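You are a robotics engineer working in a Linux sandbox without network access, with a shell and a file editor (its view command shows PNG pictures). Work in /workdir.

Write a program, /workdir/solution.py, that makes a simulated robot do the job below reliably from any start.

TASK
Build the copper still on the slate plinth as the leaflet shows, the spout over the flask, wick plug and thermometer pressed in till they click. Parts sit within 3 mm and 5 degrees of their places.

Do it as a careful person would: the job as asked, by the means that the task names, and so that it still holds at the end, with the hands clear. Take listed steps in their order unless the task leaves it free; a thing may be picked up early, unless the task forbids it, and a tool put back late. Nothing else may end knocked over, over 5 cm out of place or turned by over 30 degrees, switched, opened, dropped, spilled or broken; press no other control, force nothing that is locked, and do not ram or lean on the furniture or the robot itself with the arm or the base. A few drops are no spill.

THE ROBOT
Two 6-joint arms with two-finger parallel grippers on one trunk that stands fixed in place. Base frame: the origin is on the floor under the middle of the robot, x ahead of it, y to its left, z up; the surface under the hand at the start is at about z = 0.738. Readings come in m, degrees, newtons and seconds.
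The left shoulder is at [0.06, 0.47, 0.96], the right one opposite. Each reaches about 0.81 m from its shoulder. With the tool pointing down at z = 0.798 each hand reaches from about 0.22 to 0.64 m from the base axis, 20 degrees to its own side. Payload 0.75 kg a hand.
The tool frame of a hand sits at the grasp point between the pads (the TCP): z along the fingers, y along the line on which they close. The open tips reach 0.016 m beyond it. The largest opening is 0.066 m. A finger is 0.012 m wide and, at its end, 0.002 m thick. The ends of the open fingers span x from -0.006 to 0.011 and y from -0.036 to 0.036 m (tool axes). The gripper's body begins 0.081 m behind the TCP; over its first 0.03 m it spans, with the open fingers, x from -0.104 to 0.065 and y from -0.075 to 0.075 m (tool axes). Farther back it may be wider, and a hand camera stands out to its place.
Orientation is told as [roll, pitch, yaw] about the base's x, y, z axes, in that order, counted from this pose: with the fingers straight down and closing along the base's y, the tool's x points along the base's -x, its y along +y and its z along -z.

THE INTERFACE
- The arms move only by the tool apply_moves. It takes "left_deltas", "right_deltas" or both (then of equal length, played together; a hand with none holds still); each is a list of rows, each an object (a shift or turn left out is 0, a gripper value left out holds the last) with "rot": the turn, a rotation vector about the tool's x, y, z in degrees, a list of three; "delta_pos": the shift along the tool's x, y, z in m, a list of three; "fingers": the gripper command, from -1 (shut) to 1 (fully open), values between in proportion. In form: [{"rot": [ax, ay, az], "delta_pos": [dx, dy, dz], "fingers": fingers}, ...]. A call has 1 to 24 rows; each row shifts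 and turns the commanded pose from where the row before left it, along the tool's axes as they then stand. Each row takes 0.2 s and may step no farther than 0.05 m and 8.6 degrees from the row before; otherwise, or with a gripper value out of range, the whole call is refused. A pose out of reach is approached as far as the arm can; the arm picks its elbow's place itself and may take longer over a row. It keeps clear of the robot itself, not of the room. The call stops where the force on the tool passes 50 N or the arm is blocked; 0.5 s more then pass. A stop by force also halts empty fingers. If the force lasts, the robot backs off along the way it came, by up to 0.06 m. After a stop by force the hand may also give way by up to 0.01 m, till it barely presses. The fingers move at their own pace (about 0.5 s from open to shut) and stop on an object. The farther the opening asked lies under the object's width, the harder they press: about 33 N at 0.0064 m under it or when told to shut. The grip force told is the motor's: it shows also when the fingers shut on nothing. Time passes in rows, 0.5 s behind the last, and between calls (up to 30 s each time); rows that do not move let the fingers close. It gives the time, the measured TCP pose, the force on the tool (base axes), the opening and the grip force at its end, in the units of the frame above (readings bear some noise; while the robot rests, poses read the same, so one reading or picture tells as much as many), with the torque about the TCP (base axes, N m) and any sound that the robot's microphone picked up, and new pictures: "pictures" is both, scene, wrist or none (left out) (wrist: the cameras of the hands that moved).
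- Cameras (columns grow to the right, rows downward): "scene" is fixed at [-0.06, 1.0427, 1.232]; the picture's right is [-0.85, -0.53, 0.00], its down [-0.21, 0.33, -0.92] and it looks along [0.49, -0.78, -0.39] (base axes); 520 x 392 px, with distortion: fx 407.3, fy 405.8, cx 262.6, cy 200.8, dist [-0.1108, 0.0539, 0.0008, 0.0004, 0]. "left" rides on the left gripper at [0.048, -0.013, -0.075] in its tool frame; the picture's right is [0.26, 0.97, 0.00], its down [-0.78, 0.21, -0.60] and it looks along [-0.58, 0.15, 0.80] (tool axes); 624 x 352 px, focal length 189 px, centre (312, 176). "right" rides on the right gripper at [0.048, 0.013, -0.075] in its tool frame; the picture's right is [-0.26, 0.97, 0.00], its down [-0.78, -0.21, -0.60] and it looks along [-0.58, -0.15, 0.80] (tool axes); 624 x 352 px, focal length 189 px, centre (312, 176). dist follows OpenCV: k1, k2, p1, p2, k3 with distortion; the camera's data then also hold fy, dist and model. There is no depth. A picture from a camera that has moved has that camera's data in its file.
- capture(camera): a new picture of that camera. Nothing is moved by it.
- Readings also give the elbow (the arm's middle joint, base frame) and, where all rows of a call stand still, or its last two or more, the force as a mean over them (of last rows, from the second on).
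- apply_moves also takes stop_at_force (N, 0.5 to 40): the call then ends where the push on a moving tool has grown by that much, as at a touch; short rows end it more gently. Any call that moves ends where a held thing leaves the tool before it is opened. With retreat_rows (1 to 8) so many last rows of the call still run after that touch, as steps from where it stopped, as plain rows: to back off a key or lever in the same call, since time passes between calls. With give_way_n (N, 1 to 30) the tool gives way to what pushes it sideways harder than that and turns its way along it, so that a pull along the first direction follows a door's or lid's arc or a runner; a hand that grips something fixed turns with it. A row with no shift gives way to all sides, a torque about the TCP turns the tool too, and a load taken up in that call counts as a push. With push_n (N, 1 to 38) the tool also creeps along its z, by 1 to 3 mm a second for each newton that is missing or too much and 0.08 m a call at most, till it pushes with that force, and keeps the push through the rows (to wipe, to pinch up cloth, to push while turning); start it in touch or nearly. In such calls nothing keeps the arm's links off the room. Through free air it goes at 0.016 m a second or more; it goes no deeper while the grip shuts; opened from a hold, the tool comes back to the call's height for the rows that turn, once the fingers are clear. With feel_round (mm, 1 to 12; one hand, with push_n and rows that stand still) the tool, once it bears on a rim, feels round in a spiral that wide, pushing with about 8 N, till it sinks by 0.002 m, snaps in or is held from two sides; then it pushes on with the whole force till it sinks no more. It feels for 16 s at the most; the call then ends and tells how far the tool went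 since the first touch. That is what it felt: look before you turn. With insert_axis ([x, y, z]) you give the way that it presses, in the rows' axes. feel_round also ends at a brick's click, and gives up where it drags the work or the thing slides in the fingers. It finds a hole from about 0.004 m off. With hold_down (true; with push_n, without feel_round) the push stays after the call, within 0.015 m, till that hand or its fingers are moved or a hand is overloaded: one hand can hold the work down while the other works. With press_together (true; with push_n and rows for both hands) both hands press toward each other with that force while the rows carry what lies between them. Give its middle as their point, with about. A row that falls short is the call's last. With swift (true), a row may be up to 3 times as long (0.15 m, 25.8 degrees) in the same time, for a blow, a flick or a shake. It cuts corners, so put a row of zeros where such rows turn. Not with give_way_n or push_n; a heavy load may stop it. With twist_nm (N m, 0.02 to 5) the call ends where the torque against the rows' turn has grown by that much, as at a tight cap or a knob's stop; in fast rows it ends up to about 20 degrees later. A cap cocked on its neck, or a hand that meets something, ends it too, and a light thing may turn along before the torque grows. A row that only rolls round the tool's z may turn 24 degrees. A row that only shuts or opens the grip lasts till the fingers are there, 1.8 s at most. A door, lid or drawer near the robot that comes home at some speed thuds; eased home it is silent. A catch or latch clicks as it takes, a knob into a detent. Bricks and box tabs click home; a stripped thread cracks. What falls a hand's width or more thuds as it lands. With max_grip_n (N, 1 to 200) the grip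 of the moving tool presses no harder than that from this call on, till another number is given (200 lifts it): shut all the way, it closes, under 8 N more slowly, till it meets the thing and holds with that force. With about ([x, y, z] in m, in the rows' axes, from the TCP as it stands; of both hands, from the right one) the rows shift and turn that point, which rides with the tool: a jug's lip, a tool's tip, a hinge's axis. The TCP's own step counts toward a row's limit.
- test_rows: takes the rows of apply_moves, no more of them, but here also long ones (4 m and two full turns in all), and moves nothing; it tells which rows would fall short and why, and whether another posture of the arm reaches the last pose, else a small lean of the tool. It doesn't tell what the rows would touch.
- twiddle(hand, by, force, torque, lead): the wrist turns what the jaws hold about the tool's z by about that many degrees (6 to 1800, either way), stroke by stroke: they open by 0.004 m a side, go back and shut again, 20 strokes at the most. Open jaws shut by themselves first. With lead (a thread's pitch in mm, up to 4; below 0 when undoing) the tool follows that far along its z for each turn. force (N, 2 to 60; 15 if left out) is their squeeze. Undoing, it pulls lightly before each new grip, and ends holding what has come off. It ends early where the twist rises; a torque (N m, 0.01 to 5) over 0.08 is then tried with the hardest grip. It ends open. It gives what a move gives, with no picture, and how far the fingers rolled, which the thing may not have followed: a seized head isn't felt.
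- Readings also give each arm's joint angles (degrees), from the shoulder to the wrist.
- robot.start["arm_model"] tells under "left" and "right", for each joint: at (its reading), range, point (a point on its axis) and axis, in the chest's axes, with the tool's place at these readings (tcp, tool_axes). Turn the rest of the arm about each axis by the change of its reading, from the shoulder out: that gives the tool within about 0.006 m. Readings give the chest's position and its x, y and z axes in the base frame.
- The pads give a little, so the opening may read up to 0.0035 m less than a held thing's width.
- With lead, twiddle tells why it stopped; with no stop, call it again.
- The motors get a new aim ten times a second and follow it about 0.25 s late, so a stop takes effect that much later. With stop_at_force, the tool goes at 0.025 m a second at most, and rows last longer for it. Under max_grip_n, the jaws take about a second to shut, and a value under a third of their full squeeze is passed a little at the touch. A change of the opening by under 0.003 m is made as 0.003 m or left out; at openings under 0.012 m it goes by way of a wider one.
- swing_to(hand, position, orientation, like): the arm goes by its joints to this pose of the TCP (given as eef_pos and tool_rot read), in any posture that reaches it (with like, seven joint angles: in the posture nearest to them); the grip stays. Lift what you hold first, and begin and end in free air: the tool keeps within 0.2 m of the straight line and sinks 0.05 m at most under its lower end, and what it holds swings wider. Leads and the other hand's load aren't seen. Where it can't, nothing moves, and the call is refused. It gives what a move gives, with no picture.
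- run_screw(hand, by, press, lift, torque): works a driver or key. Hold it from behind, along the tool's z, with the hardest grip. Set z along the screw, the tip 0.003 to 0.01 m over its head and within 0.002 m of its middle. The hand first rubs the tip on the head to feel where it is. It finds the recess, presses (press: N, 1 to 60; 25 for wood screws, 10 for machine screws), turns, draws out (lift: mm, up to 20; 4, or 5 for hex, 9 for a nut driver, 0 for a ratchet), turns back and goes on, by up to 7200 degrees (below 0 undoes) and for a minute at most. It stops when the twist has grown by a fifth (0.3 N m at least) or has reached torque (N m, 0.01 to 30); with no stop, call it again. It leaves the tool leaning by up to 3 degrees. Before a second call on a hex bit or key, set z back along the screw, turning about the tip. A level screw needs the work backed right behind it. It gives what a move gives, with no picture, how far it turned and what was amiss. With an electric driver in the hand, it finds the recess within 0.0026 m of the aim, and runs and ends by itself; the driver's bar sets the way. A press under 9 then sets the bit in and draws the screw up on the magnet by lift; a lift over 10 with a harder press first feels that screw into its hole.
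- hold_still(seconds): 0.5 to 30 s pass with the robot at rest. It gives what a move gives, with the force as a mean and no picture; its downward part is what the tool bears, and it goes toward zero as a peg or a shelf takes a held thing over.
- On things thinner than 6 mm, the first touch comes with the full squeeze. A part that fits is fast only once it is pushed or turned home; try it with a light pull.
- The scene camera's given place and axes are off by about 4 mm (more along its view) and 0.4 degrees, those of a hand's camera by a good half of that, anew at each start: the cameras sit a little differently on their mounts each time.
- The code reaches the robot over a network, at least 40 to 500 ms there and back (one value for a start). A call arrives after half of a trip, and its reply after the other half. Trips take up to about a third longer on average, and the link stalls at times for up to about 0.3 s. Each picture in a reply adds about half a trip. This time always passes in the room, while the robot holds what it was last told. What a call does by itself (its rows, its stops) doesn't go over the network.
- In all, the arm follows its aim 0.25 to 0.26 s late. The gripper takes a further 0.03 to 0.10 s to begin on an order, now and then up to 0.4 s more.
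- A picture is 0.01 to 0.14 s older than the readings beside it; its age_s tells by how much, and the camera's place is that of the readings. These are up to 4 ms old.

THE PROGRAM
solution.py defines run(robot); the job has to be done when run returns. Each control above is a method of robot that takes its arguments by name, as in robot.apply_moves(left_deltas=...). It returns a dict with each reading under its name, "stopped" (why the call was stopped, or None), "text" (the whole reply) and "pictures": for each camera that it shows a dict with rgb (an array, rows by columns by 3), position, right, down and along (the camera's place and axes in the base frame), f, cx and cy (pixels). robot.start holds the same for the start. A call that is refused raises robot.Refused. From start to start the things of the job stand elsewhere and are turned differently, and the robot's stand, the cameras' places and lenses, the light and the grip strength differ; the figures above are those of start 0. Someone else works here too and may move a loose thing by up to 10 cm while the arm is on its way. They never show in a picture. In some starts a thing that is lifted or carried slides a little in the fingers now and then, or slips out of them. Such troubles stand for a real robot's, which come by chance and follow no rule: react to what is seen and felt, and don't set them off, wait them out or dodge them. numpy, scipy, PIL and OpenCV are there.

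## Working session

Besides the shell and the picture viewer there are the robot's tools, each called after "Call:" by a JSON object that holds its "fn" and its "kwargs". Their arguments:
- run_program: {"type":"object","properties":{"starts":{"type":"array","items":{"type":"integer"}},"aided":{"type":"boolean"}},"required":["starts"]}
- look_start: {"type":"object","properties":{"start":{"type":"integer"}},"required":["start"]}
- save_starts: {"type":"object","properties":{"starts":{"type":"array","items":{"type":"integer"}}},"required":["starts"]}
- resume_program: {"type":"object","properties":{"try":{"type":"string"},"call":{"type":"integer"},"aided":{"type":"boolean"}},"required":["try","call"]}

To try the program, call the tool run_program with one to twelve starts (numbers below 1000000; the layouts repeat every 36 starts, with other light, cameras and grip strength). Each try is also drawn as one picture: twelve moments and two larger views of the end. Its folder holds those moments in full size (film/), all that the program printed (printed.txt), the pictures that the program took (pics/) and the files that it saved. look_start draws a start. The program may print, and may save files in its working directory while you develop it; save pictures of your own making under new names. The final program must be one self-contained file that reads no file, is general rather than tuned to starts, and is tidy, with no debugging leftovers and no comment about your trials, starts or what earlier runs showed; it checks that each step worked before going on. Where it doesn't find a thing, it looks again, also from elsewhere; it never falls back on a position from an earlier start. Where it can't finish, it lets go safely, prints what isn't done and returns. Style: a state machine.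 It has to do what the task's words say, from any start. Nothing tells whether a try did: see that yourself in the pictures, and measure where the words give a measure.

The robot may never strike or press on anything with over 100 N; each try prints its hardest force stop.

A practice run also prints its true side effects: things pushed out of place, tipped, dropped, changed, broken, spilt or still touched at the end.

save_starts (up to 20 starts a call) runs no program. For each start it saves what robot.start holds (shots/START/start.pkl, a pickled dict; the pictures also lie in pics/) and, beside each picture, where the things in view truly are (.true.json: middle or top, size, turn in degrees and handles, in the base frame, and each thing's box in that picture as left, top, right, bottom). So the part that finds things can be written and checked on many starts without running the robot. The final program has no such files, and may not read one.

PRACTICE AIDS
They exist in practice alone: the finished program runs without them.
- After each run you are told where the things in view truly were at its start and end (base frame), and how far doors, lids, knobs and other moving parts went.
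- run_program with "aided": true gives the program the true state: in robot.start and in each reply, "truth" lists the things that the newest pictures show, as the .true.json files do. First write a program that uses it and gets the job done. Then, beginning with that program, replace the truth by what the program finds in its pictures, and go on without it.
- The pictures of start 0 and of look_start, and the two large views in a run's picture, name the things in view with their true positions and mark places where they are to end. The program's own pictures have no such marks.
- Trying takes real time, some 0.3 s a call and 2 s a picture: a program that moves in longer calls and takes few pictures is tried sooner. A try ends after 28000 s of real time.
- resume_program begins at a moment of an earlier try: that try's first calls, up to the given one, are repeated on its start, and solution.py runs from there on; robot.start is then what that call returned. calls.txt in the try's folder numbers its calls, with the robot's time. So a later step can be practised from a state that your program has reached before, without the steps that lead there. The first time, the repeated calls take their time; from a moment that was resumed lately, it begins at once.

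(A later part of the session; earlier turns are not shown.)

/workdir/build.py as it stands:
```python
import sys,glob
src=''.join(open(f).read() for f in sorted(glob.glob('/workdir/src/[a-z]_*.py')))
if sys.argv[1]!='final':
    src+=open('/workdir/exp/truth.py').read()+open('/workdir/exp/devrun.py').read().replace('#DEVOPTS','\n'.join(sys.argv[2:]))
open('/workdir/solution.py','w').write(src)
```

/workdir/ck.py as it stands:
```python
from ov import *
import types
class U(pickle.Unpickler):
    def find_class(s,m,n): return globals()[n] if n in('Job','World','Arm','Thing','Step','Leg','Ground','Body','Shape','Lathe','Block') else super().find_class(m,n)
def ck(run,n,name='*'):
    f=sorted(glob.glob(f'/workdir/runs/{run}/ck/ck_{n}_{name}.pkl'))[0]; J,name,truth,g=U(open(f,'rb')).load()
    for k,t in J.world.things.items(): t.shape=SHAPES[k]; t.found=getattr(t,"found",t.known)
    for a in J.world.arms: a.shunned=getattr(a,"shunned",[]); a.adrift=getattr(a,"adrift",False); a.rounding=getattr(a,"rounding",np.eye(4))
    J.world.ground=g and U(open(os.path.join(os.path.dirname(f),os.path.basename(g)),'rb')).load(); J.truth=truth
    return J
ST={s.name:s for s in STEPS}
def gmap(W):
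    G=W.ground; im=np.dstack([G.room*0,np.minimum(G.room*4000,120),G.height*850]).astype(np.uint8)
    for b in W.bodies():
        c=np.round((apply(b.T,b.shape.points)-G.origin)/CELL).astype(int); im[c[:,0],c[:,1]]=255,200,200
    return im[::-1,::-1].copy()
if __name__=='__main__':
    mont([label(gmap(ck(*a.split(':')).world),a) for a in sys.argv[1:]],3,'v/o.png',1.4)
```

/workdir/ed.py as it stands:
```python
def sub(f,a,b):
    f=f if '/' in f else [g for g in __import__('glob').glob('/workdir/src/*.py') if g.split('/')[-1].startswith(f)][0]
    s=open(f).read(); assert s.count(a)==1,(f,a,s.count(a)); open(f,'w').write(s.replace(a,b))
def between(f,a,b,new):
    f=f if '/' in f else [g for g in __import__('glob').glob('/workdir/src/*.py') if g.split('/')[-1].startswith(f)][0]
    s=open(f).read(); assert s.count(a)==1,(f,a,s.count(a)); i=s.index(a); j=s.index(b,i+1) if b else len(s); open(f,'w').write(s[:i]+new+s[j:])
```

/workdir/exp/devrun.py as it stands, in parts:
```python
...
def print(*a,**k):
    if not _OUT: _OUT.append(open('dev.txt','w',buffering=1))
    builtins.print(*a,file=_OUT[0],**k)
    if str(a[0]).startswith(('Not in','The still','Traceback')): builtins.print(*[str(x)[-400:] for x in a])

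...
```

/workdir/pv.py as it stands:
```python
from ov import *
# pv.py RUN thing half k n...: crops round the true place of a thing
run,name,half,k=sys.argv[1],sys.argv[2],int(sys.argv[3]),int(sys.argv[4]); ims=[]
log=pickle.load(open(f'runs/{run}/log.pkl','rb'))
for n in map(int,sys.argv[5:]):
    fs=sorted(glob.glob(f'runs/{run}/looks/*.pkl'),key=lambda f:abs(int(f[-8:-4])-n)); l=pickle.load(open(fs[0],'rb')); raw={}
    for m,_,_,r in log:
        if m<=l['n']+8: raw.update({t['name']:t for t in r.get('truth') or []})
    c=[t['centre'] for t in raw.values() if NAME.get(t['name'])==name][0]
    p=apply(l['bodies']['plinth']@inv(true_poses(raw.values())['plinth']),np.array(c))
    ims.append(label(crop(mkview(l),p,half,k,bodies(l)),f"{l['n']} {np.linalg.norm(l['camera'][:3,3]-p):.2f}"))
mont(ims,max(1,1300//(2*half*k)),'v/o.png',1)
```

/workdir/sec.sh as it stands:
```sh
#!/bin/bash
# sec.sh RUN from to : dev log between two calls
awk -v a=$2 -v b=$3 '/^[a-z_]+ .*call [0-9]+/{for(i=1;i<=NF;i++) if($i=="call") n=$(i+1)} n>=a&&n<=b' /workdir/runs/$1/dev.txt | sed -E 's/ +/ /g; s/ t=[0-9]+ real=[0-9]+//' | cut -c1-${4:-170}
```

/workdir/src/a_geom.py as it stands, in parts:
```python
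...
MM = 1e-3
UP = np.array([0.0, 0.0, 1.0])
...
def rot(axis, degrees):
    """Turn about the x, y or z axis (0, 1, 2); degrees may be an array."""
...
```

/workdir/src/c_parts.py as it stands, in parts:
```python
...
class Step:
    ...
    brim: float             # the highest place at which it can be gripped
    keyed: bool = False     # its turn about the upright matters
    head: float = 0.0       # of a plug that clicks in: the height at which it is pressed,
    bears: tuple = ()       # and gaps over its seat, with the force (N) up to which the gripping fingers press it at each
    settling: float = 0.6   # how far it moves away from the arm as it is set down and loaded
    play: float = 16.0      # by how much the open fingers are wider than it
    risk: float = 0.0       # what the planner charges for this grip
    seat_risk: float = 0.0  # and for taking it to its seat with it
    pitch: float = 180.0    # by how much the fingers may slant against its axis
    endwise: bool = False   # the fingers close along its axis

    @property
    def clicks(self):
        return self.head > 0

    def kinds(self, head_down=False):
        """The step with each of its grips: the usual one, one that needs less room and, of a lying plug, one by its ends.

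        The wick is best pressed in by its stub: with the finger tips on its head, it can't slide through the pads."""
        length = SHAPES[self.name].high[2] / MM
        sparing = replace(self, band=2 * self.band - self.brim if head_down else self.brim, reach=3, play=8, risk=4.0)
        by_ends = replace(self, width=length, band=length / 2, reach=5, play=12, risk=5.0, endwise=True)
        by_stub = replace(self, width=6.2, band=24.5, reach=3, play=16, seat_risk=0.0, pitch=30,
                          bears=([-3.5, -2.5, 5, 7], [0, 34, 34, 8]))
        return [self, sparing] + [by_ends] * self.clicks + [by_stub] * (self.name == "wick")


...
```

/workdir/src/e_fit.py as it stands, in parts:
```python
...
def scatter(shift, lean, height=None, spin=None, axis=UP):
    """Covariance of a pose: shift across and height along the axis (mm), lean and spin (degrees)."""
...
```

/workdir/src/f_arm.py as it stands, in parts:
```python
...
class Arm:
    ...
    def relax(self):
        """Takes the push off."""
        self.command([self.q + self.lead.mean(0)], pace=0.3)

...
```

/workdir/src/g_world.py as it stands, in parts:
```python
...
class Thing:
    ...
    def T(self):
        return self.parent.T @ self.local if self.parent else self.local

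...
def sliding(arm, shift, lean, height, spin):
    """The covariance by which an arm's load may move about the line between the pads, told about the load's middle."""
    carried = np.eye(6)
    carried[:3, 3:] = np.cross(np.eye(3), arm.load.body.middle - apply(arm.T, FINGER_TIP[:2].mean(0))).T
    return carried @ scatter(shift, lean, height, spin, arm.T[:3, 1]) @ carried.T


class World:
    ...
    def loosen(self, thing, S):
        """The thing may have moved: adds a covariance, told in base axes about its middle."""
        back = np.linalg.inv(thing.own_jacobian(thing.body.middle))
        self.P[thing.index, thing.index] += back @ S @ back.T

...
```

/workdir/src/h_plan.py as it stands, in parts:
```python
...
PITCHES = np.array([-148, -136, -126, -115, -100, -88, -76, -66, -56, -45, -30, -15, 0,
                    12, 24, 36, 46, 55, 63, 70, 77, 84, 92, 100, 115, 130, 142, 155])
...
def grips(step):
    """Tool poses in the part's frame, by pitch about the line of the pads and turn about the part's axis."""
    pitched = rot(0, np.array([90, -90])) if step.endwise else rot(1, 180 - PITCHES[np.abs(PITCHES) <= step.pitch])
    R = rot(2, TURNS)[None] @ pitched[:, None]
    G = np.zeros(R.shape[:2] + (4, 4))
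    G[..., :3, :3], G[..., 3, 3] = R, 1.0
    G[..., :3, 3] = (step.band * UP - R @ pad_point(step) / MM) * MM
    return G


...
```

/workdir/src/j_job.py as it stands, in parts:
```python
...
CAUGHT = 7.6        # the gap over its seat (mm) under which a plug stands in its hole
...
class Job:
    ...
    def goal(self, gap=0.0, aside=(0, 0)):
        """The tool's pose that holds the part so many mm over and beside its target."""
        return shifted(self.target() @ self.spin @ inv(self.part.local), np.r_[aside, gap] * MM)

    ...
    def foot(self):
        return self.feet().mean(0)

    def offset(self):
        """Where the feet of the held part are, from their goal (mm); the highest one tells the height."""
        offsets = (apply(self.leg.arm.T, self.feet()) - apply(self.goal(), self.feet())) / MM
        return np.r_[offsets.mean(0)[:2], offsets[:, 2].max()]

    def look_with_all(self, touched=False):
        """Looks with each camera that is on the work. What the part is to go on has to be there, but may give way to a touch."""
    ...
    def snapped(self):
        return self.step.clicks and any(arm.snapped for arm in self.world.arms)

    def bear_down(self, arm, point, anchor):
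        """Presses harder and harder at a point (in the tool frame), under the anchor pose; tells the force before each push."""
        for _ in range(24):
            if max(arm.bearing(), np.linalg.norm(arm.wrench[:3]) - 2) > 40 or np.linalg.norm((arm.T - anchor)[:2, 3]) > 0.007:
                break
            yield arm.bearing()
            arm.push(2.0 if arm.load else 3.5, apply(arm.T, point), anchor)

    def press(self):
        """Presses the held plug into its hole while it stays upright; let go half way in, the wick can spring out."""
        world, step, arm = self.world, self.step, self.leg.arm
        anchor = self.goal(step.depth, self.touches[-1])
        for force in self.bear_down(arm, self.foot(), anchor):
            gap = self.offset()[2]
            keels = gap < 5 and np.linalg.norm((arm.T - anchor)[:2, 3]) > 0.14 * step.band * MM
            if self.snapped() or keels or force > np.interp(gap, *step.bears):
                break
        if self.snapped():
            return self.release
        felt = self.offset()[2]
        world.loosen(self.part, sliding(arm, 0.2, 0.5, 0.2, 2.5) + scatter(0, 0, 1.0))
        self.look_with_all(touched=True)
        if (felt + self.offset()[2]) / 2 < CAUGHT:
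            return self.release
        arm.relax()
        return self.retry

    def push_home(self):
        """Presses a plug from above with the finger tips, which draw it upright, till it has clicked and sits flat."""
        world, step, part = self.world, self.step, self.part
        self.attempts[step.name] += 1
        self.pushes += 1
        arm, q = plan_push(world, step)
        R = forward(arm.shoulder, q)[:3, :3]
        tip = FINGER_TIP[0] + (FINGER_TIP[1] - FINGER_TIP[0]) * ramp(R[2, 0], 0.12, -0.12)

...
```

```bash
cd /workdir && ./sec.sh 081_start255 327 620 210 | grep -v "settle" | head -150
```

```text
choose pillar call 327
approach wick call 327 right onto=burner risk=0 cost=5.4 q=[ -19. 45. 112. 106. 51. -137.]
 travel l 1 -> [ 0. -45. 125. 0. 70. 0.] off [ 0.3 -0.2 0.2 0.1 -0.3 0.5]
 travel r 2 -> [ -19. 38. 113. 103. 50. -131.] off [-0.2 -0.4 -0.5 -0.3 0.3 0.2]
 look 335 r 0.3s plin(0.23,253,5) wick(0.45,118,4) wick(0.47,120,1) pill(0.24,53,1) | err vs plin [ 9.7 -7.5 -1. ] tilt 89.6/[90]
poise wick call 335
 look 337 r 0.3s plin(0.2,314,3) wick(0.43,122,3) wick(0.46,122,1) burn(0.57,73,3) | err vs plin [ 9.8 -7.4 -0.8] tilt 90.1/[90]
 look 338 r 0.3s plin(0.2,315,3) wick(0.45,121,2) wick(0.47,120,1) burn(0.59,74,2) | err vs plin [ 9.8 -7.4 -0.6] tilt 90.4/[90]
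grasp wick call 338
lift wick call 343
 look 345 r 0.2s plin(0.23,250,5) | err vs plin [-3.2 6.2 1. ] tilt 91.1/[81]
carry wick call 345
 travel r 2 -> [ 48. 43. 71. -31. 52. -110.] off [ 0. -0.2 -0.1 -0.1 0.5 -0. ]
 look 349 r 0.2s boil(0.02,145,0) burn(0.91,30,0) | err vs burn [2.7 0.3 3.6] tilt 0.5/[10]
align wick call 349
 travel l 1 -> [-32. 48. 84. -97. 47. -4.] off [-0.1 -0.3 0.8 0.2 -0.1 0.1]
 look 352 l 0.2s burn(0.39,123,2) wick(0.3,46,1) wick(0.38,56,2) | err vs burn [2. 0.1 3. ] tilt 0.5/[10]
 look 355 r 0.1s boil(0.01,69,0) burn(0.88,52,0) | err vs burn [2.1 0.1 3.2] tilt 0.1/[9]
 look 356 l 0.2s burn(0.36,115,2) wick(0.35,36,0) wick(0.31,36,1) | err vs burn [2.4 0.1 3.4] tilt 0.0/[9]
insert wick call 356
 look 359 r 0.1s boil(0.01,80,0) burn(0.87,47,0) | err vs burn [ 2.4 -0.3 2.3] tilt 0.2/[9]
 look 360 l 0.1s burn(0.31,112,2) wick(0.24,29,0) wick(0.3,36,0) | err vs burn [ 2.4 -0.3 2.4] tilt 0.2/[9]
 sink 364 True 0.8,1.0,10.7(F0.2) 0.8,0.8,10.9(o0.31 F2.2) 1.4,1.0,10.8(o0.56 F6.3)
press wick call 364
 push 365 at [ 1.3 1.1 10.7] F 8.4 8.4
 look 366 r 0.1s boil(0.01,69,0) burn(0.86,58,0) | err vs burn [ 2.4 -0.1 2.5] tilt 0.1/[10]
 look 367 l 0.1s burn(0.32,112,2) wick(0.2,27,0) wick(0.37,44,3) | err vs burn [ 0.2 0. -1. ] tilt 6.7/[10]
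retry wick call 368
 look 370 r 0.1s boil(0.01,63,0) burn(0.7,42,1) | err vs burn [ 3.1 -0. -1.5] tilt 0.6/[17]
 look 371 l 0.2s burn(0.35,113,2) wick(0.34,47,2) wick(0.33,46,1) | err vs burn [ 3.7 0.4 -0.6] tilt 1.7/[17]
insert wick call 371
 look 374 r 0.1s boil(0.02,64,0) burn(0.81,50,0) | err vs burn [ 2.5 0.2 -0. ] tilt 0.5/[15]
 look 375 l 0.2s burn(0.35,113,2) wick(0.28,49,1) wick(0.35,45,0) | err vs burn [2.7 0.4 0.4] tilt 1.4/[15]
 sink 383 True 0.9,0.7,12.3(F-0.9) 0.6,-0.6,9.3(o-0.03 F1.3) 0.7,-0.7,8.0(o0.10 F3.7) 0.6,-0.7,8.0(o0.36 F4.0) 0.7,-0.6,7.9(o0.59 F6.9)
press wick call 383
 push 384 at [-3.9 0.8 5.1] F 5.4 7.2
 push 385 at [-4.8 2.9 2.7] F 8.8 11.3
 look 386 r 0.1s burn(0.62,101,8) | err vs burn [ 4.5 3.4 -5.4] tilt 0.6/[36]
 look 387 l 0.2s burn(0.32,95,1) wick(0.1,28,0) wick(0.26,43,4) | err vs burn [ 4.3 3.4 -5.2] tilt 0.6/[36]
release wick call 387
check wick call 390
 look 391 r 0.1s burn(0.58,100,6) wick(0.29,74,2) boil(0.02,61,1) | err vs burn [ 7.2 -1. -5.3] tilt 0.3/[16]
 look 392 l 0.1s burn(0.31,98,3) wick(0.12,61,1) | err vs burn [ 7.2 -0.9 -5.1] tilt 0.3/[16]
 stray wick [-0.1 0.9 2.6] 13
 true seat wick [16] [-7.4 -1.5 5.5] pl [-8.3 -1.8 6. ] est [-0.2 -0.2 0.6]
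 look 393 r 0.1s burn(0.61,99,2) wick(0.56,80,0) boil(0.0,59,0) | err vs burn [ 7.1 -0.2 -2. ] tilt 13.1/[16]
 look 394 l 0.1s burn(0.32,95,2) wick(0.38,67,0) | err vs burn [ 7. -0.4 -1. ] tilt 13.2/[16]
choose wick call 394
push_home wick call 394
 travel l 1 -> [ -1. -45. 125. 0. 70. -1.] off [-0.6 -0.1 0.1 0.1 -0.1 -1. ]
 travel r 2 -> [ 37. 54. 47. 10. 72. -56.] off [-0. 0.3 -0.4 -0.5 0.1 -0.1]
 look 398 r 0.2s burn(0.54,190,2) wick(0.55,110,2) boil(0.06,69,1) | err vs burn [ 7. -0.2 -0.7] tilt 13.6/[16]
 sink 409 True 2.0,4.3,4.8(F-1.6) 2.6,4.8,4.1(o0.13 F1.9) 2.7,4.8,4.0(o0.37 F3.7) 3.1,5.1,3.8(o0.50 F5.3)
 push 410 at [-1.7 2.1 2.5] F 9.4 9.7
 push 411 at [-1.2 2.5 1.7] F 12.2 12.3
 push 412 at [-1.1 2.3 1.4] F 15.6 13.9
 push 413 at [-0.9 2.3 1.2] F 15.8 14.7
 push 414 at [-0.8 2.4 1.1] F 20.7 18.9
 push 415 at [-0.8 2.3 0.9] F 23.9 20.9
 push 416 at [-1.8 1.3 0.7] F 27.2 23.8
 push 417 at [-1.7 1.3 0.7] F 25.6 23.1
 push 418 at [-2.3 0.5 0.6] F 28.1 26.1
 push 419 at [-2.1 0.4 0.4] F 33.8 31.4
 push 420 at [-2. 0.5 0.5] F 30.6 30.5
 push 421 at [-1.9 0.5 0.3] F 38.6 37.4
 push 422 at [-1.8 0.6 0.3] F 37.1 37.2
 push 423 at [-1.9 0.5 0.3] F 39.2 38.4
 push 424 at [-1.9 0.5 0.3] F 42.4 41.9
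check wick call 427
 look 428 r 0.1s burn(0.49,183,26) wick(0.27,107,6) boil(0.07,103,2) | err vs burn [ 3. -3. 0.8] tilt 13.7/[15]
 stray wick [-0.8 -2.3 -0.4] 15
 true seat wick [15] [-4.1 2.7 4.4] pl [-4.5 2. 4.9] est [-0.9 0.6 5.3]
 look 429 r 0.1s burn(0.5,179,15) wick(0.55,105,0) boil(0.08,101,2) | err vs burn [ 2.3 -4.9 0. ] tilt 13.5/[15]
choose wick call 429
push_home wick call 429
 travel r 1 -> [ 37. 54. 46. 10. 73. -56.] off [-0. -0. 0.2 -0.1 -0.3 -0. ]
 look 431 r 0.1s burn(0.51,183,10) wick(0.6,107,0) boil(0.09,96,2) | err vs burn [ 2.5 -4.6 -0.1] tilt 13.5/[15]
 sink 440 True 0.5,3.0,3.1(F3.7) 0.8,3.3,3.3(o0.24 F2.7) 1.0,3.4,3.3(o0.43 F3.8) 1.4,4.5,3.1(o0.62 F6.0)
 push 441 at [0.1 3.1 1.9] F 13.5 13.1
 push 442 at [-0.2 2.5 1.9] F 17.0 14.9
 push 443 at [-0.4 2.4 1.9] F 17.6 15.6
 push 444 at [-0.5 2.4 2. ] F 20.8 18.7
 push 445 at [-1.2 2. 2.1] F 23.1 20.4
 push 446 at [-1.3 1.8 2.1] F 27.1 23.1
 push 447 at [-1.4 1.7 2.1] F 26.8 23.8
 push 448 at [-1.4 1.7 2.1] F 28.5 25.7
 push 449 at [-1.5 1.6 2.1] F 29.3 26.5
 push 450 at [-2.1 1. 1.8] F 34.1 31.3
 push 451 at [-2. 0.9 1.8] F 35.6 33.1
 push 452 at [-2. 0.9 1.8] F 37.2 35.2
 push 453 at [-1.9 0.9 1.9] F 38.1 36.7
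 push 454 at [-2. 0.8 1.7] F 43.2 40.9
check wick call 457
 look 458 r 0.1s burn(0.26,159,3) wick(0.56,105,7) boil(0.11,95,2) | err vs burn [ 2.1 -3.9 -1.5] tilt 13.7/[15]
 true seat wick [15] [-3.9 1.7 4.4] pl [-4.2 1. 4.9] est [-1.5 -1.6 2.9]
choose wick call 458
push_home wick call 458
 travel r 1 -> [ 37. 54. 47. 10. 72. -56.] off [ 0. -0.2 0.8 -0. -0.6 0.1]
 look 460 r 0.1s burn(0.33,182,16) boil(0.05,99,1) wick(0.61,94,1) | err vs burn [ 2.1 -3.9 -1.2] tilt 13.8/[15]
 sink 470 True -0.1,3.6,5.0(F-0.6) -0.2,3.5,4.9(o0.26 F1.9) -0.1,3.5,4.9(o0.52 F2.3) 0.1,3.6,4.8(o0.77 F5.3)
 push 471 at [-1.3 2.5 3.7] F 9.2 10.6
 push 472 at [-1.1 2.4 3.5] F 13.2 13.2
 push 473 at [-1.2 2.2 3.5] F 18.7 17.8
 push 474 at [-1.3 2.1 3.5] F 20.9 19.5
 push 475 at [-1.4 2.1 3.4] F 23.8 22.4
 push 476 at [-1.5 2.2 3.4] F 22.2 21.7
 push 477 at [-1.7 2.1 3.5] F 23.6 22.8
 push 478 at [-1.8 2. 3.6] F 26.1 24.8
 push 479 at [-1.8 2. 3.5] F 28.6 27.1
 push 480 at [-1.7 1.9 3.7] F 31.9 31.5
 push 481 at [-1.7 1.9 3.5] F 36.0 34.2
 push 482 at [-1.7 2. 3.4] F 38.8 37.3
 push 483 at [-1.7 2. 3.3] F 42.4 39.9
check wick call 486
 look 487 r 0.1s burn(0.5,182,22) boil(0.05,90,1) wick(0.58,102,1) | err vs burn [ 2.5 -3.8 -0.2] tilt 14.1/[16]
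 true seat wick [16] [-4.1 1.6 4.5] pl [-4.4 1. 5. ] est [-1.4 -1.7 4.2]
choose wick call 487
approach wick call 487 right onto=burner risk=0 cost=2.0 q=[ 44. 60. 39. -10. 78. -7.]
 travel r 1 -> [44. 59. 36. -9. 82. -8.] off [ 0. -0.2 0.2 0.2 0. 0. ]
 look 490 r 0.2s burn(0.4,164,16) wick(0.5,108,1) wick(0.55,102,1) | err vs plin [ 2.5 -2.8 -0.2] tilt 14.4/[16]
poise wick call 490
 look 492 r 0.1s burn(0.42,152,14) wick(0.49,99,1) wick(0.48,98,1) | err vs plin [ 2.5 -2.8 -0.1] tilt 14.6/[16]
 look 495 r 0.2s burn(0.46,163,9) wick(0.51,100,2) wick(0.54,100,1) | err vs plin [ 2.5 -2.9 0.1] tilt 14.9/[16]
grasp wick call 495
 sink 498 False 1.1,1.1,8.8(F1.1) 1.1,1.3,8.8(o0.27 F0.1) 1.4,1.6,6.6(o0.36 F1.2)
lift wick call 500
 look 502 r 0.1s boil(0.07,266,11) burn(0.5,207,9) wick(0.65,53,1) wick(0.65,53,0) | err vs plin [ 2.5 -2.9 -0.3] tilt 14.9/[16]
carry wick call 502
 travel r 1 -> [39. 48. 57. 1. 63. -9.] off [ 0. -0.1 0.7 -0.4 -0.3 -0.1]
 look 504 r 0.1s boil(0.09,218,1) burn(0.53,217,2) wick(0.61,47,0) wick(0.58,47,0) | err vs burn [-0.6 -1.1 0.2] tilt 0.4/[1]
align wick call 504
 travel l 1 -> [-32. 50. 67. -67. 51. 14.] off [ 0.3 0.6 -0.9 0.5 -0. 0.3]
 look 507 l 0.2s burn(0.33,137,2) wick(0.42,36,2) wick(0.45,34,1) | err vs burn [-0.6 -1.4 0.9] tilt 0.4/[1]
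 look 512 r 0.2s burn(0.51,211,8) boil(0.17,172,12) wick(0.61,53,0) wick(0.61,49,0) | err vs burn [-1.1 -1.5 1.5] tilt 0.2/[1]
 look 513 l 0.2s burn(0.38,131,3) flas(0.27,62,3) wick(0.31,40,3) wick(0.32,35,1) | err vs burn [-0.9 -1.5 1.7] tilt 0.1/[1]
insert wick call 513
 look 516 r 0.2s burn(0.54,174,5) boil(0.15,176,1) wick(0.62,52,1) wick(0.61,52,0) | err vs burn [-1.8 -1.1 1.6] tilt 1.1/[2]
 look 517 l 0.2s burn(0.3,119,2) flas(0.29,58,2) wick(0.25,30,0) wick(0.19,31,1) | err vs burn [-1.7 -1. 1.5] tilt 1.1/[2]
 sink 526 True 0.6,0.4,12.0(F-1.8) 0.2,0.4,9.6(o0.10 F1.4) 0.3,-0.1,8.8(o0.28 F4.5) 0.5,0.1,7.9(o0.43 F4.9) 0.5,0.0,7.9(o0.70 F6.6)
press wick call 526
 push 527 at [0.7 0.2 6.7] F 13.7 13.4
 look 528 r 0.2s burn(0.53,175,3) boil(0.09,180,1) wick(0.67,57,1) wick(0.68,53,0) | err vs burn [-0.8 -0.1 0.5] tilt 2.0/[3]
 look 529 l 0.2s burn(0.3,118,3) flas(0.27,60,1) wick(0.18,35,0) wick(0.27,37,1) | err vs burn [-1. -0.2 0.8] tilt 2.0/[3]
release wick call 529
check wick call 532
 look 533 r 0.1s burn(0.54,172,2) wick(0.24,106,3) | err vs burn [ 84.1 -52.4 39.4] tilt 0.2/[61]
 look 534 l 0.1s burn(0.34,117,0) wick(0.15,67,0) flas(0.26,57,1) | err vs burn [ 84.1 -52.4 39.4] tilt 0.2/[61]
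 true seat wick [61] [-94.1 30.5 -35.3] pl [-93.7 31. -34.8] est [-0.4 -0.6 3.7]
TROUBLE 534 check the wick has not stayed where it was put
recover wick call 534
```

```bash
cd /workdir && python pv.py 081_start255 wick 70 3 338 345 359 360 516 528; for r in 311:335:384 314:330:372 317:336:382 320:609:654; do IFS=: read a b c <<<$r; ./sec.sh 081_start$a $b $c 150 | grep -A3 "^insert"; done
```

```text
insert wick call 362
 look 365 l 0.2s burn(0.42,191,2) wick(0.62,44,0) wick(0.52,53,11) | err vs burn [0.3 0.1 0.1] tilt 0.5/[2]
 look 366 r 0.2s flas(0.22,112,1) burn(0.56,115,1) wick(0.32,42,0) wick(0.33,41,0) | err vs burn [0.3 0.1 0.1] tilt 0.4/[2]
 settle 3x [ 0.5 -0.1 0.8] [-0.1 -0.2 0.2]
insert wick call 360
 look 363 l 0.2s burn(0.61,177,1) wick(0.88,32,0) | err vs burn [-0.3 -0.4 0.1] tilt 0.8/[2]
 look 364 r 0.2s burn(0.57,107,0) | err vs burn [-0.3 -0.4 0.1] tilt 0.8/[2]
 settle 1x [ 0.2 -0.2 0.8] [-0.5 -0.3 -0. ]
insert wick call 364
 look 367 r 0.1s burn(0.63,163,2) wick(0.56,46,0) wick(0.41,63,5) | err vs burn [-0.5 -0.6 -0.6] tilt 0.8/[1]
 look 368 l 0.3s burn(0.53,106,2) wick(0.37,31,1) wick(0.46,28,0) | err vs burn [-0.4 -0.6 -0.3] tilt 0.7/[1]
 settle 4x [-0.2 -0.4 -0.9] [0.1 0.1 0. ]
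insert wick call 633
 look 636 r 0.1s burn(0.66,49,0) | err vs burn [ 0. -0.7 -0.3] tilt 0.1/[1]
 look 637 l 0.2s burn(0.55,139,2) wick(0.35,61,0) wick(0.38,55,0) | err vs burn [-0.1 -0.8 -0.4] tilt 0.3/[1]
 settle 4x [-0. 0.4 1.9] [ 0.3 -0.3 0.2]
```

View /workdir/v/o.png

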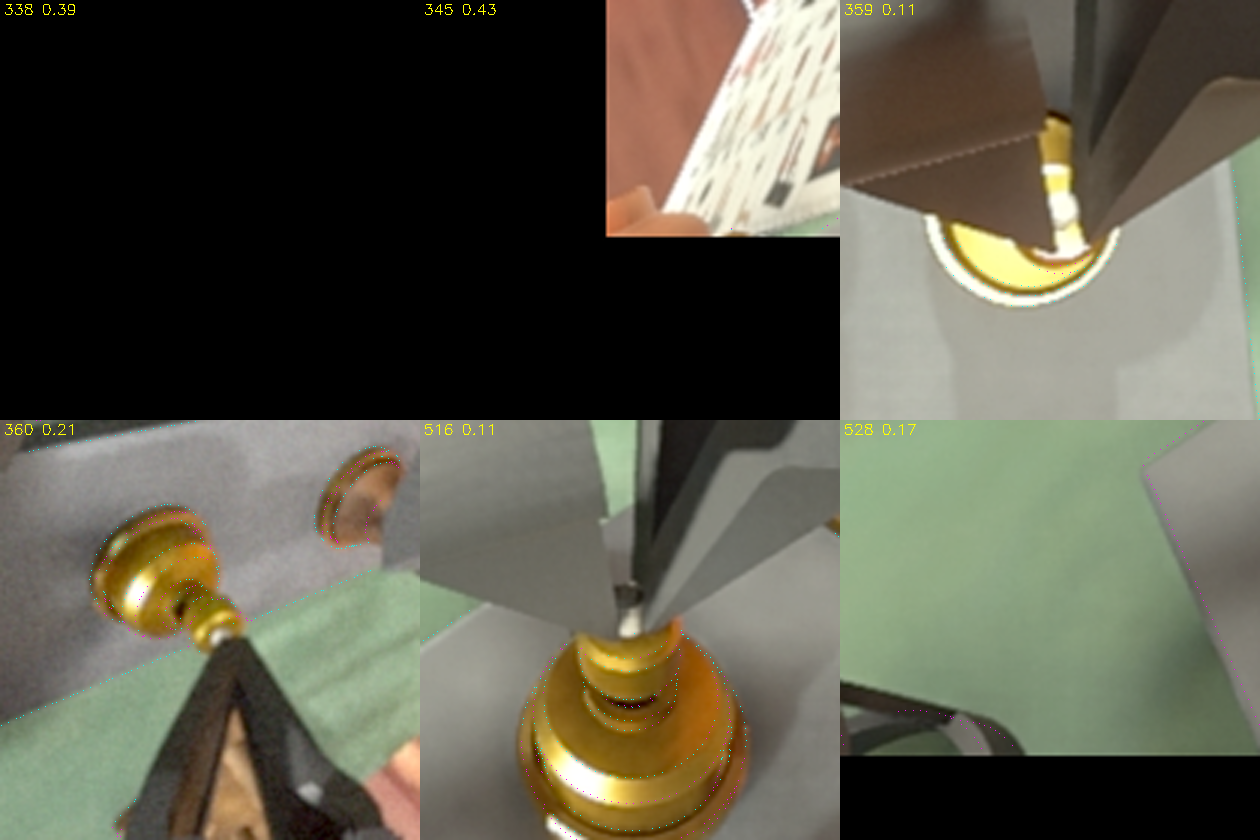

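```bash
cd /workdir && cat > z.py <<'E'
from ck import *
for run,n in (('081_start255',327),('081_start255',487),('081_start320',609),('081_start311',335)):
    J=ck(run,n,'approach'); G=J.leg.grip; ax=G[:3,:3].T@UP
    print(run,n,ax.round(2))
print((rot(1,180-24.).T@UP).round(2))
E
python z.py; cat z2.py; ./sec.sh 081_start317 1053 1130 230
```

```text
081_start255 327 [ 0.5   0.   -0.87]
081_start255 487 [-0.21 -0.   -0.98]
081_start320 609 [ 0.5  -0.   -0.87]
081_start311 335 [ 0. -0. -1.]
[-0.41  0.   -0.91]
from ck import *
import time
for a in sys.argv[1:]:
    J=ck(*a.split(':'),'choose'); W=J.world; th=W.things['wick']; st=ST['wick']; o=[]; t=time.time()
    for k in range(5):
        try: leg=plan(W,st)
        except Trouble as e: o.append(str(e)); break
        ln=lambda q: np.degrees(np.arccos(-forward(leg.arm.shoulder,q)[2,2]))
        o.append(f"{leg.arm.hand[0]} w{leg.step.width:.0f}r{leg.step.risk:.0f} c{leg.cost:.0f} {ln(leg.pick):.0f}>{ln(leg.place):.0f} {'SEAT' if leg.final else 'up' if upright(leg.goal) else 'lie'} |")
        if leg.final: break
        W.put(th,W.table.T@leg.goal,scatter(1,1))
    print(a[9:12],*o,f'{time.time()-t:.0f}s',flush=True)
choose coil call 1053
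approach pipe call 1053 right onto=dome risk=0 cost=2.9 q=[ 16. 27. 99. -24. 36. 53.]
 travel l 1 -> [ -0. -45. 125. 1. 70. 0.] off [-0.1 0.4 0.3 0.9 0.2 0. ]
 travel r 2 -> [ 16. 24. 97. -21. 41. 49.] off [-0.1 -0.1 -0.4 0.7 -0.1 -0.8]
 look 1059 r 0.2s pipe(0.71,230,1) | err vs plin [-0.9 -0.7 1.2] tilt 0.3/[0]
poise pipe call 1059
 look 1061 r 0.2s pipe(0.71,232,1) | err vs plin [-1. -0.7 1.2] tilt 0.2/[0]
 settle 2x [ 0.3 0.1 -1.2] [ 0.3 -0.1 0.4]
 look 1064 r 0.2s pipe(0.7,232,0) pipe(0.7,234,0) | err vs plin [-1. -0.7 1.1] tilt 0.2/[0]
grasp pipe call 1064
 settle 1x [-0.3 0. 0.2] [-0. -0.1 -0. ]
lift pipe call 1067
 STOPPED 1069 stopped in row 1 (right hand): the held thing left the tool; the commanded pose is now the measured one []
TROUBLE 1069 lift the right arm fell short (the pipe left the tool)
recover pipe call 1069
survey pipe call 1073
 travel r 1 -> [ 1. -46. 125. -1. 70. 1.] off [ 1.1 -0.7 0. -1.2 0. 1.3]
 travel l 1 -> [ -7. -27. 135. 0. 72. 7.] off [ 0.8 0.3 -0.3 0.2 0. 0.3]
 travel l 1 -> [ -9. 0. 108. 0. 71. 7.] off [-0.5 0.2 -1.1 0.2 -0.1 -0.1]
 travel l 1 -> [-9. 18. 84. -0. 68. 6.] off [-0.4 0.7 -1.1 -0. 0.6 -0.4]
 travel l 1 -> [-30. 28. 71. -0. 67. -15.] off [-0.5 0.5 0.4 -0.2 -0.5 0.2]
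 travel l 1 -> [-45. 37. 59. -0. 57. -30.] off [-0. -0.4 1.1 -0.4 -0.6 0.1]
 travel l 1 -> [-55. 33. 63. -0. 73. -40.] off [-0.1 1. 1.1 -0.1 -0.5 -0.1]
 travel l 1 -> [-39. 15. 89. -0. 77. -24.] off [ 0.2 0.1 -0.3 -0.3 0.5 0. ]
 travel l 1 -> [-64. 20. 80. -0. 73. -49.] off [-0.1 -0.4 -0.3 -0.1 -0.3 0.1]
 travel l 1 -> [-56. 3. 105. -0. 72. -41.] off [ 0.3 -0.1 -0.4 -0.1 0.3 0.3]
 travel l 1 -> [-40. -16. 125. 0. 70. -25.] off [-0. -1.1 0.4 0.1 0.4 -0.1]
 travel l 1 -> [ -0. -45. 124. 1. 70. -0.] off [-0.2 0. -0.8 0.7 0.1 -0.2]
 travel r 1 -> [ 9. -27. 135. 1. 73. -7.] off [-0.1 0.6 -0. 0.6 0.4 -1.1]
 travel r 1 -> [ 8. -1. 109. -1. 71. -6.] off [-0.9 -0.1 0.4 -0.7 -0.1 0.9]
 travel r 1 -> [ 8. 17. 86. 0. 67. -7.] off [-0.2 0.4 0.1 0.5 -0.1 -0.4]
 travel r 1 -> [31. 27. 59. -0. 79. 15.] off [ 0.4 0.3 -0.5 -0.2 0.3 0.1]
 travel r 2 -> [45. 38. 56. -0. 58. 30.] off [-0.5 0.7 -1.2 -0.3 0.2 -0.1]
 travel r 1 -> [55. 33. 62. 0. 74. 40.] off [-0.2 1.1 -0.1 0.3 -0.5 -0.3]
 travel r 1 -> [40. 14. 89. 0. 77. 25.] off [-0. -0.1 -0.4 0.1 0.2 0.1]
 travel r 1 -> [65. 20. 81. -0. 74. 50.] off [ 0.3 -0.5 1.1 -0.1 0.1 0.2]
 travel r 1 -> [ 56. 2. 105. 0. 72. 42.] off [-0.4 -0.7 -0.2 0. 0.1 -0. ]
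 travel r 1 -> [ 41. -16. 125. 0. 71. 26.] off [ 0. -0.5 0.2 0.1 -0.1 -0.4]
 travel r 1 -> [ 0. -46. 125. -0. 70. -0.] off [ 0.1 -0.9 -0.2 -0. 0.3 -0. ]
calibrate pipe call 1119
review pipe call 1119
 review 20 []
search pipe call 1119
 stray pipe [-3.6 0.8 -1.4] 5
 find pipe no 16,18@46,-41t0 17,17@53,-45t0 22,14@53,-37t0 38,39@53,-43t92*2mm 31,24@53,-44t95*5mm 31,19@52,-36t92 13s
inspect pipe call 1119
 travel r 1 -> [ 5. 16. 103. -1. 52. -9.] off [-0.4 -0.9 1.4 0.1 -0.7 0.1]
 look 1121 r 0.1s | err vs dome [19. 94. 25.2] tilt 0.3/[94]
 travel r 1 -> [ 18. 56. 40. -18. 107. 5.] off [ 0.3 1.1 -1.5 0.2 0.2 0.1]
 look 1123 r 0.1s | err vs dome [19.2 94.1 25.2] tilt 0.3/[94]
 travel r 2 -> [-19. 38. 78. 37. 81. 69.] off [-0. -0. -0. -0.2 0.1 0.2]
 look 1127 r 0.1s | err vs dome [19.1 94.1 25.2] tilt 0.3/[94]
search pipe call 1127
 find pipe YES *2mm 20,16@54,-45t0 15,13@54,-35t0 18,9@50,-39t0 32,45@53,-43t92*2mm 30,44@53,-43t92*2mm 29,27@53,-45t92*15mm 17s
 review 23 []
search pipe call 1127
choose pipe call 1127
TROUBLE 1127 choose no grip takes the pipe to its place
recover pipe call 1127
survey pipe call 1127
 travel r 1 -> [ 0. -46. 125. -0. 70. 1.] off [ 0.3 -1.1 -0.2 -0.1 0.4 0.6]
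 travel l 1 -> [ -8. -27. 135. 0. 72. 71.] off [ 0.6 -0.3 -0.1 0.2 0.3 -0.2]
 travel l 1 -> [ -9. 0. 109. 0. 71. 72.] off [-0.3 -0.1 -0.1 0.2 0.3 0.2]
 travel l 1 -> [-9. 18. 85. -0. 67. 71.] off [-0.2 0.5 0.1 -0. -0.1 -0.3]
 travel l 1 -> [-30. 28. 70. -0. 67. 50.] off [-0.4 0. 0.1 -0.3 -0.1 0.1]
 travel l 1 -> [-45. 38. 56. -0. 58. 35.] off [-0.2 0.5 -0.6 -0.1 0.3 -0. ]
 travel l 1 -> [-54. 34. 63. -0. 73. 26.] off [ 0.2 1.3 0.9 -0.2 -0.9 0.2]
 travel l 1 -> [-39. 15. 88. 0. 77. 40.] off [ 0.1 0.1 -0.6 0. 0.6 -0.5]
 travel l 1 -> [-64. 20. 80. -1. 73. 17.] off [ 0.2 -0.7 0.3 -0.5 -0.2 0.5]
 travel l 1 -> [-56. 3. 105. -0. 72. 24.] off [ 0.2 -0.5 -0.2 -0.1 0. 0.3]
 travel l 1 -> [-40. -16. 125. -0. 70. 40.] off [-0. -1.5 0.6 -0.1 0.1 0.1]
 travel l 1 -> [ -0. -45. 124. 1. 70. -0.] off [-0. 0.2 -0.7 0.6 0.2 -0.1]
 travel r 1 -> [ 9. -29. 135. 0. 73. -72.] off [-0.3 -0.6 0.5 0. -0.5 -0.7]
 travel r 1 -> [ 9. -1. 110. 0. 71. -72.] off [ 0. -0.4 1. 0.3 -0.5 -0.3]
 travel r 1 -> [ 9. 18. 85. -0. 67. -71.] off [ 0.3 0.7 -0.6 -0.2 0.2 0.6]
 travel r 1 -> [ 30. 28. 70. 0. 67. -51.] off [ 0. 0.6 -0.6 0.2 -0.2 -0.7]
 travel r 2 -> [ 45. 37. 56. 0. 59. -35.] off [-0. 0.3 -1.2 0.1 0.8 0.1]
 travel r 1 -> [ 55. 33. 62. -0. 73. -25.] off [ 0.1 0.4 0.1 -0.1 -0.6 0.2]
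 travel r 1 -> [ 40. 14. 90. 0. 76. -40.] off [ 0.2 -0.8 1.1 0.1 -0.8 0.5]
 travel r 1 -> [ 64. 20. 81. 0. 72. -16.] off [-0.1 -0.7 1.6 0. -1.1 -0.8]
 travel r 1 -> [ 57. 2. 105. 0. 72. -23.] off [-0. -0.3 -0. 0. -0.2 0. ]
 travel r 1 -> [ 41. -16. 124. 0. 71. -39.] off [ 0. -0.4 -0.5 0.1 0.2 0. ]
 travel r 1 -> [ -0. -46. 125. 0. 70. 0.] off [-0. -1.1 0.5 0.2 0.3 0.3]
```

```bash
cd /workdir && cat > e.py <<'E'
from ed import *
sub('c_',"    pitch: float = 180.0    # by how much the fingers may slant against its axis\n","    pitch: tuple = (-180, 180)      # how the fingers may slant against its axis\n")
sub('c_',"""seat_risk=0.0, pitch=30,
                          bears=([-3.5, -2.5, 5, 7], [0, 34, 34, 8]))""","""seat_risk=0.0, pitch=(0, 24),
                          bears=([-3.5, -2.5, 6.8, 8], [0, 34, 34, 9]))""")
sub('h_',"""    pitched = rot(0, np.array([90, -90])) if step.endwise else rot(1, 180 - PITCHES[np.abs(PITCHES) <= step.pitch])""",
"""    pitched = rot(0, np.array([90, -90])) if step.endwise else rot(1, 180 - np.unique(PITCHES.clip(*step.pitch)))""")
between('j_',"    def press(self):","    def push_home(self):",'''    def see_plug(self):
        """Looks how the pressed plug has slid or swung between the fingers; gives its gap over the seat (mm)."""
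        self.world.loosen(self.part, sliding(self.leg.arm, 0.2, 0.5, 0.2, 2.5) + scatter(0, 0, 1.0))
        self.look_with_all(touched=True)
        return self.offset()[2]

    def press(self):
        """Presses the held plug into its hole while it stays upright; let go half way in, the wick can spring out.

        It is pressed hard only once it is seen to stand in the hole."""
        step, arm, seen = self.step, self.leg.arm, False
        anchor = self.goal(step.depth, self.touches[-1])
        for force in self.bear_down(arm, self.foot(), anchor):
            gap = self.offset()[2]
            if step.name == "wick" and force > 8 and gap > 5 and not seen:
                gap, seen = self.see_plug(), True
            keels = gap < 5 and np.linalg.norm((arm.T - anchor)[:2, 3]) > 0.14 * step.band * MM
            if self.snapped() or keels or force > np.interp(gap, *step.bears):
                break
        if self.snapped() or (self.offset()[2] + self.see_plug()) / 2 < CAUGHT:
            return self.release
        arm.relax()
        return self.retry

''')
E
python e.py && grep -n "def between" -A8 ed.py; grep -n "def see_plug" -A32 src/j_job.py; python build.py dev; python pv.py 081_start317 pipe 100 3 1121 1123 1127 1064
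```

```text
4:def between(f,a,b,new):
5-    f=f if '/' in f else [g for g in __import__('glob').glob('/workdir/src/*.py') if g.split('/')[-1].startswith(f)][0]
6-    s=open(f).read(); assert s.count(a)==1,(f,a,s.count(a)); i=s.index(a); j=s.index(b,i+1) if b else len(s); open(f,'w').write(s[:i]+new+s[j:])
498:    def see_plug(self):
499-        """Looks how the pressed plug has slid or swung between the fingers; gives its gap over the seat (mm)."""
500-        self.world.loosen(self.part, sliding(self.leg.arm, 0.2, 0.5, 0.2, 2.5) + scatter(0, 0, 1.0))
501-        self.look_with_all(touched=True)
502-        return self.offset()[2]
503-
504-    def press(self):
505-        """Presses the held plug into its hole while it stays upright; let go half way in, the wick can spring out.
506-
507-        It is pressed hard only once it is seen to stand in the hole."""
508-        step, arm, seen = self.step, self.leg.arm, False
509-        anchor = self.goal(step.depth, self.touches[-1])
510-        for force in self.bear_down(arm, self.foot(), anchor):
511-            gap = self.offset()[2]
512-            if step.name == "wick" and force > 8 and gap > 5 and not seen:
513-                gap, seen = self.see_plug(), True
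514-            keels = gap < 5 and np.linalg.norm((arm.T - anchor)[:2, 3]) > 0.14 * step.band * MM
515-            if self.snapped() or keels or force > np.interp(gap, *step.bears):
516-                break
517-        if self.snapped() or (self.offset()[2] + self.see_plug()) / 2 < CAUGHT:
518-            return self.release
519-        arm.relax()
520-        return self.retry
521-
522-    def push_home(self):
523-        """Presses a plug from above with the finger tips, which draw it upright, till it has clicked and sits flat."""
524-        world, step, part = self.world, self.step, self.part
525-        self.attempts[step.name] += 1
526-        self.pushes += 1
527-        arm, q = plan_push(world, step)
528-        R = forward(arm.shoulder, q)[:3, :3]
529-        tip = FINGER_TIP[0] + (FINGER_TIP[1] - FINGER_TIP[0]) * ramp(R[2, 0], 0.12, -0.12)
530-
```

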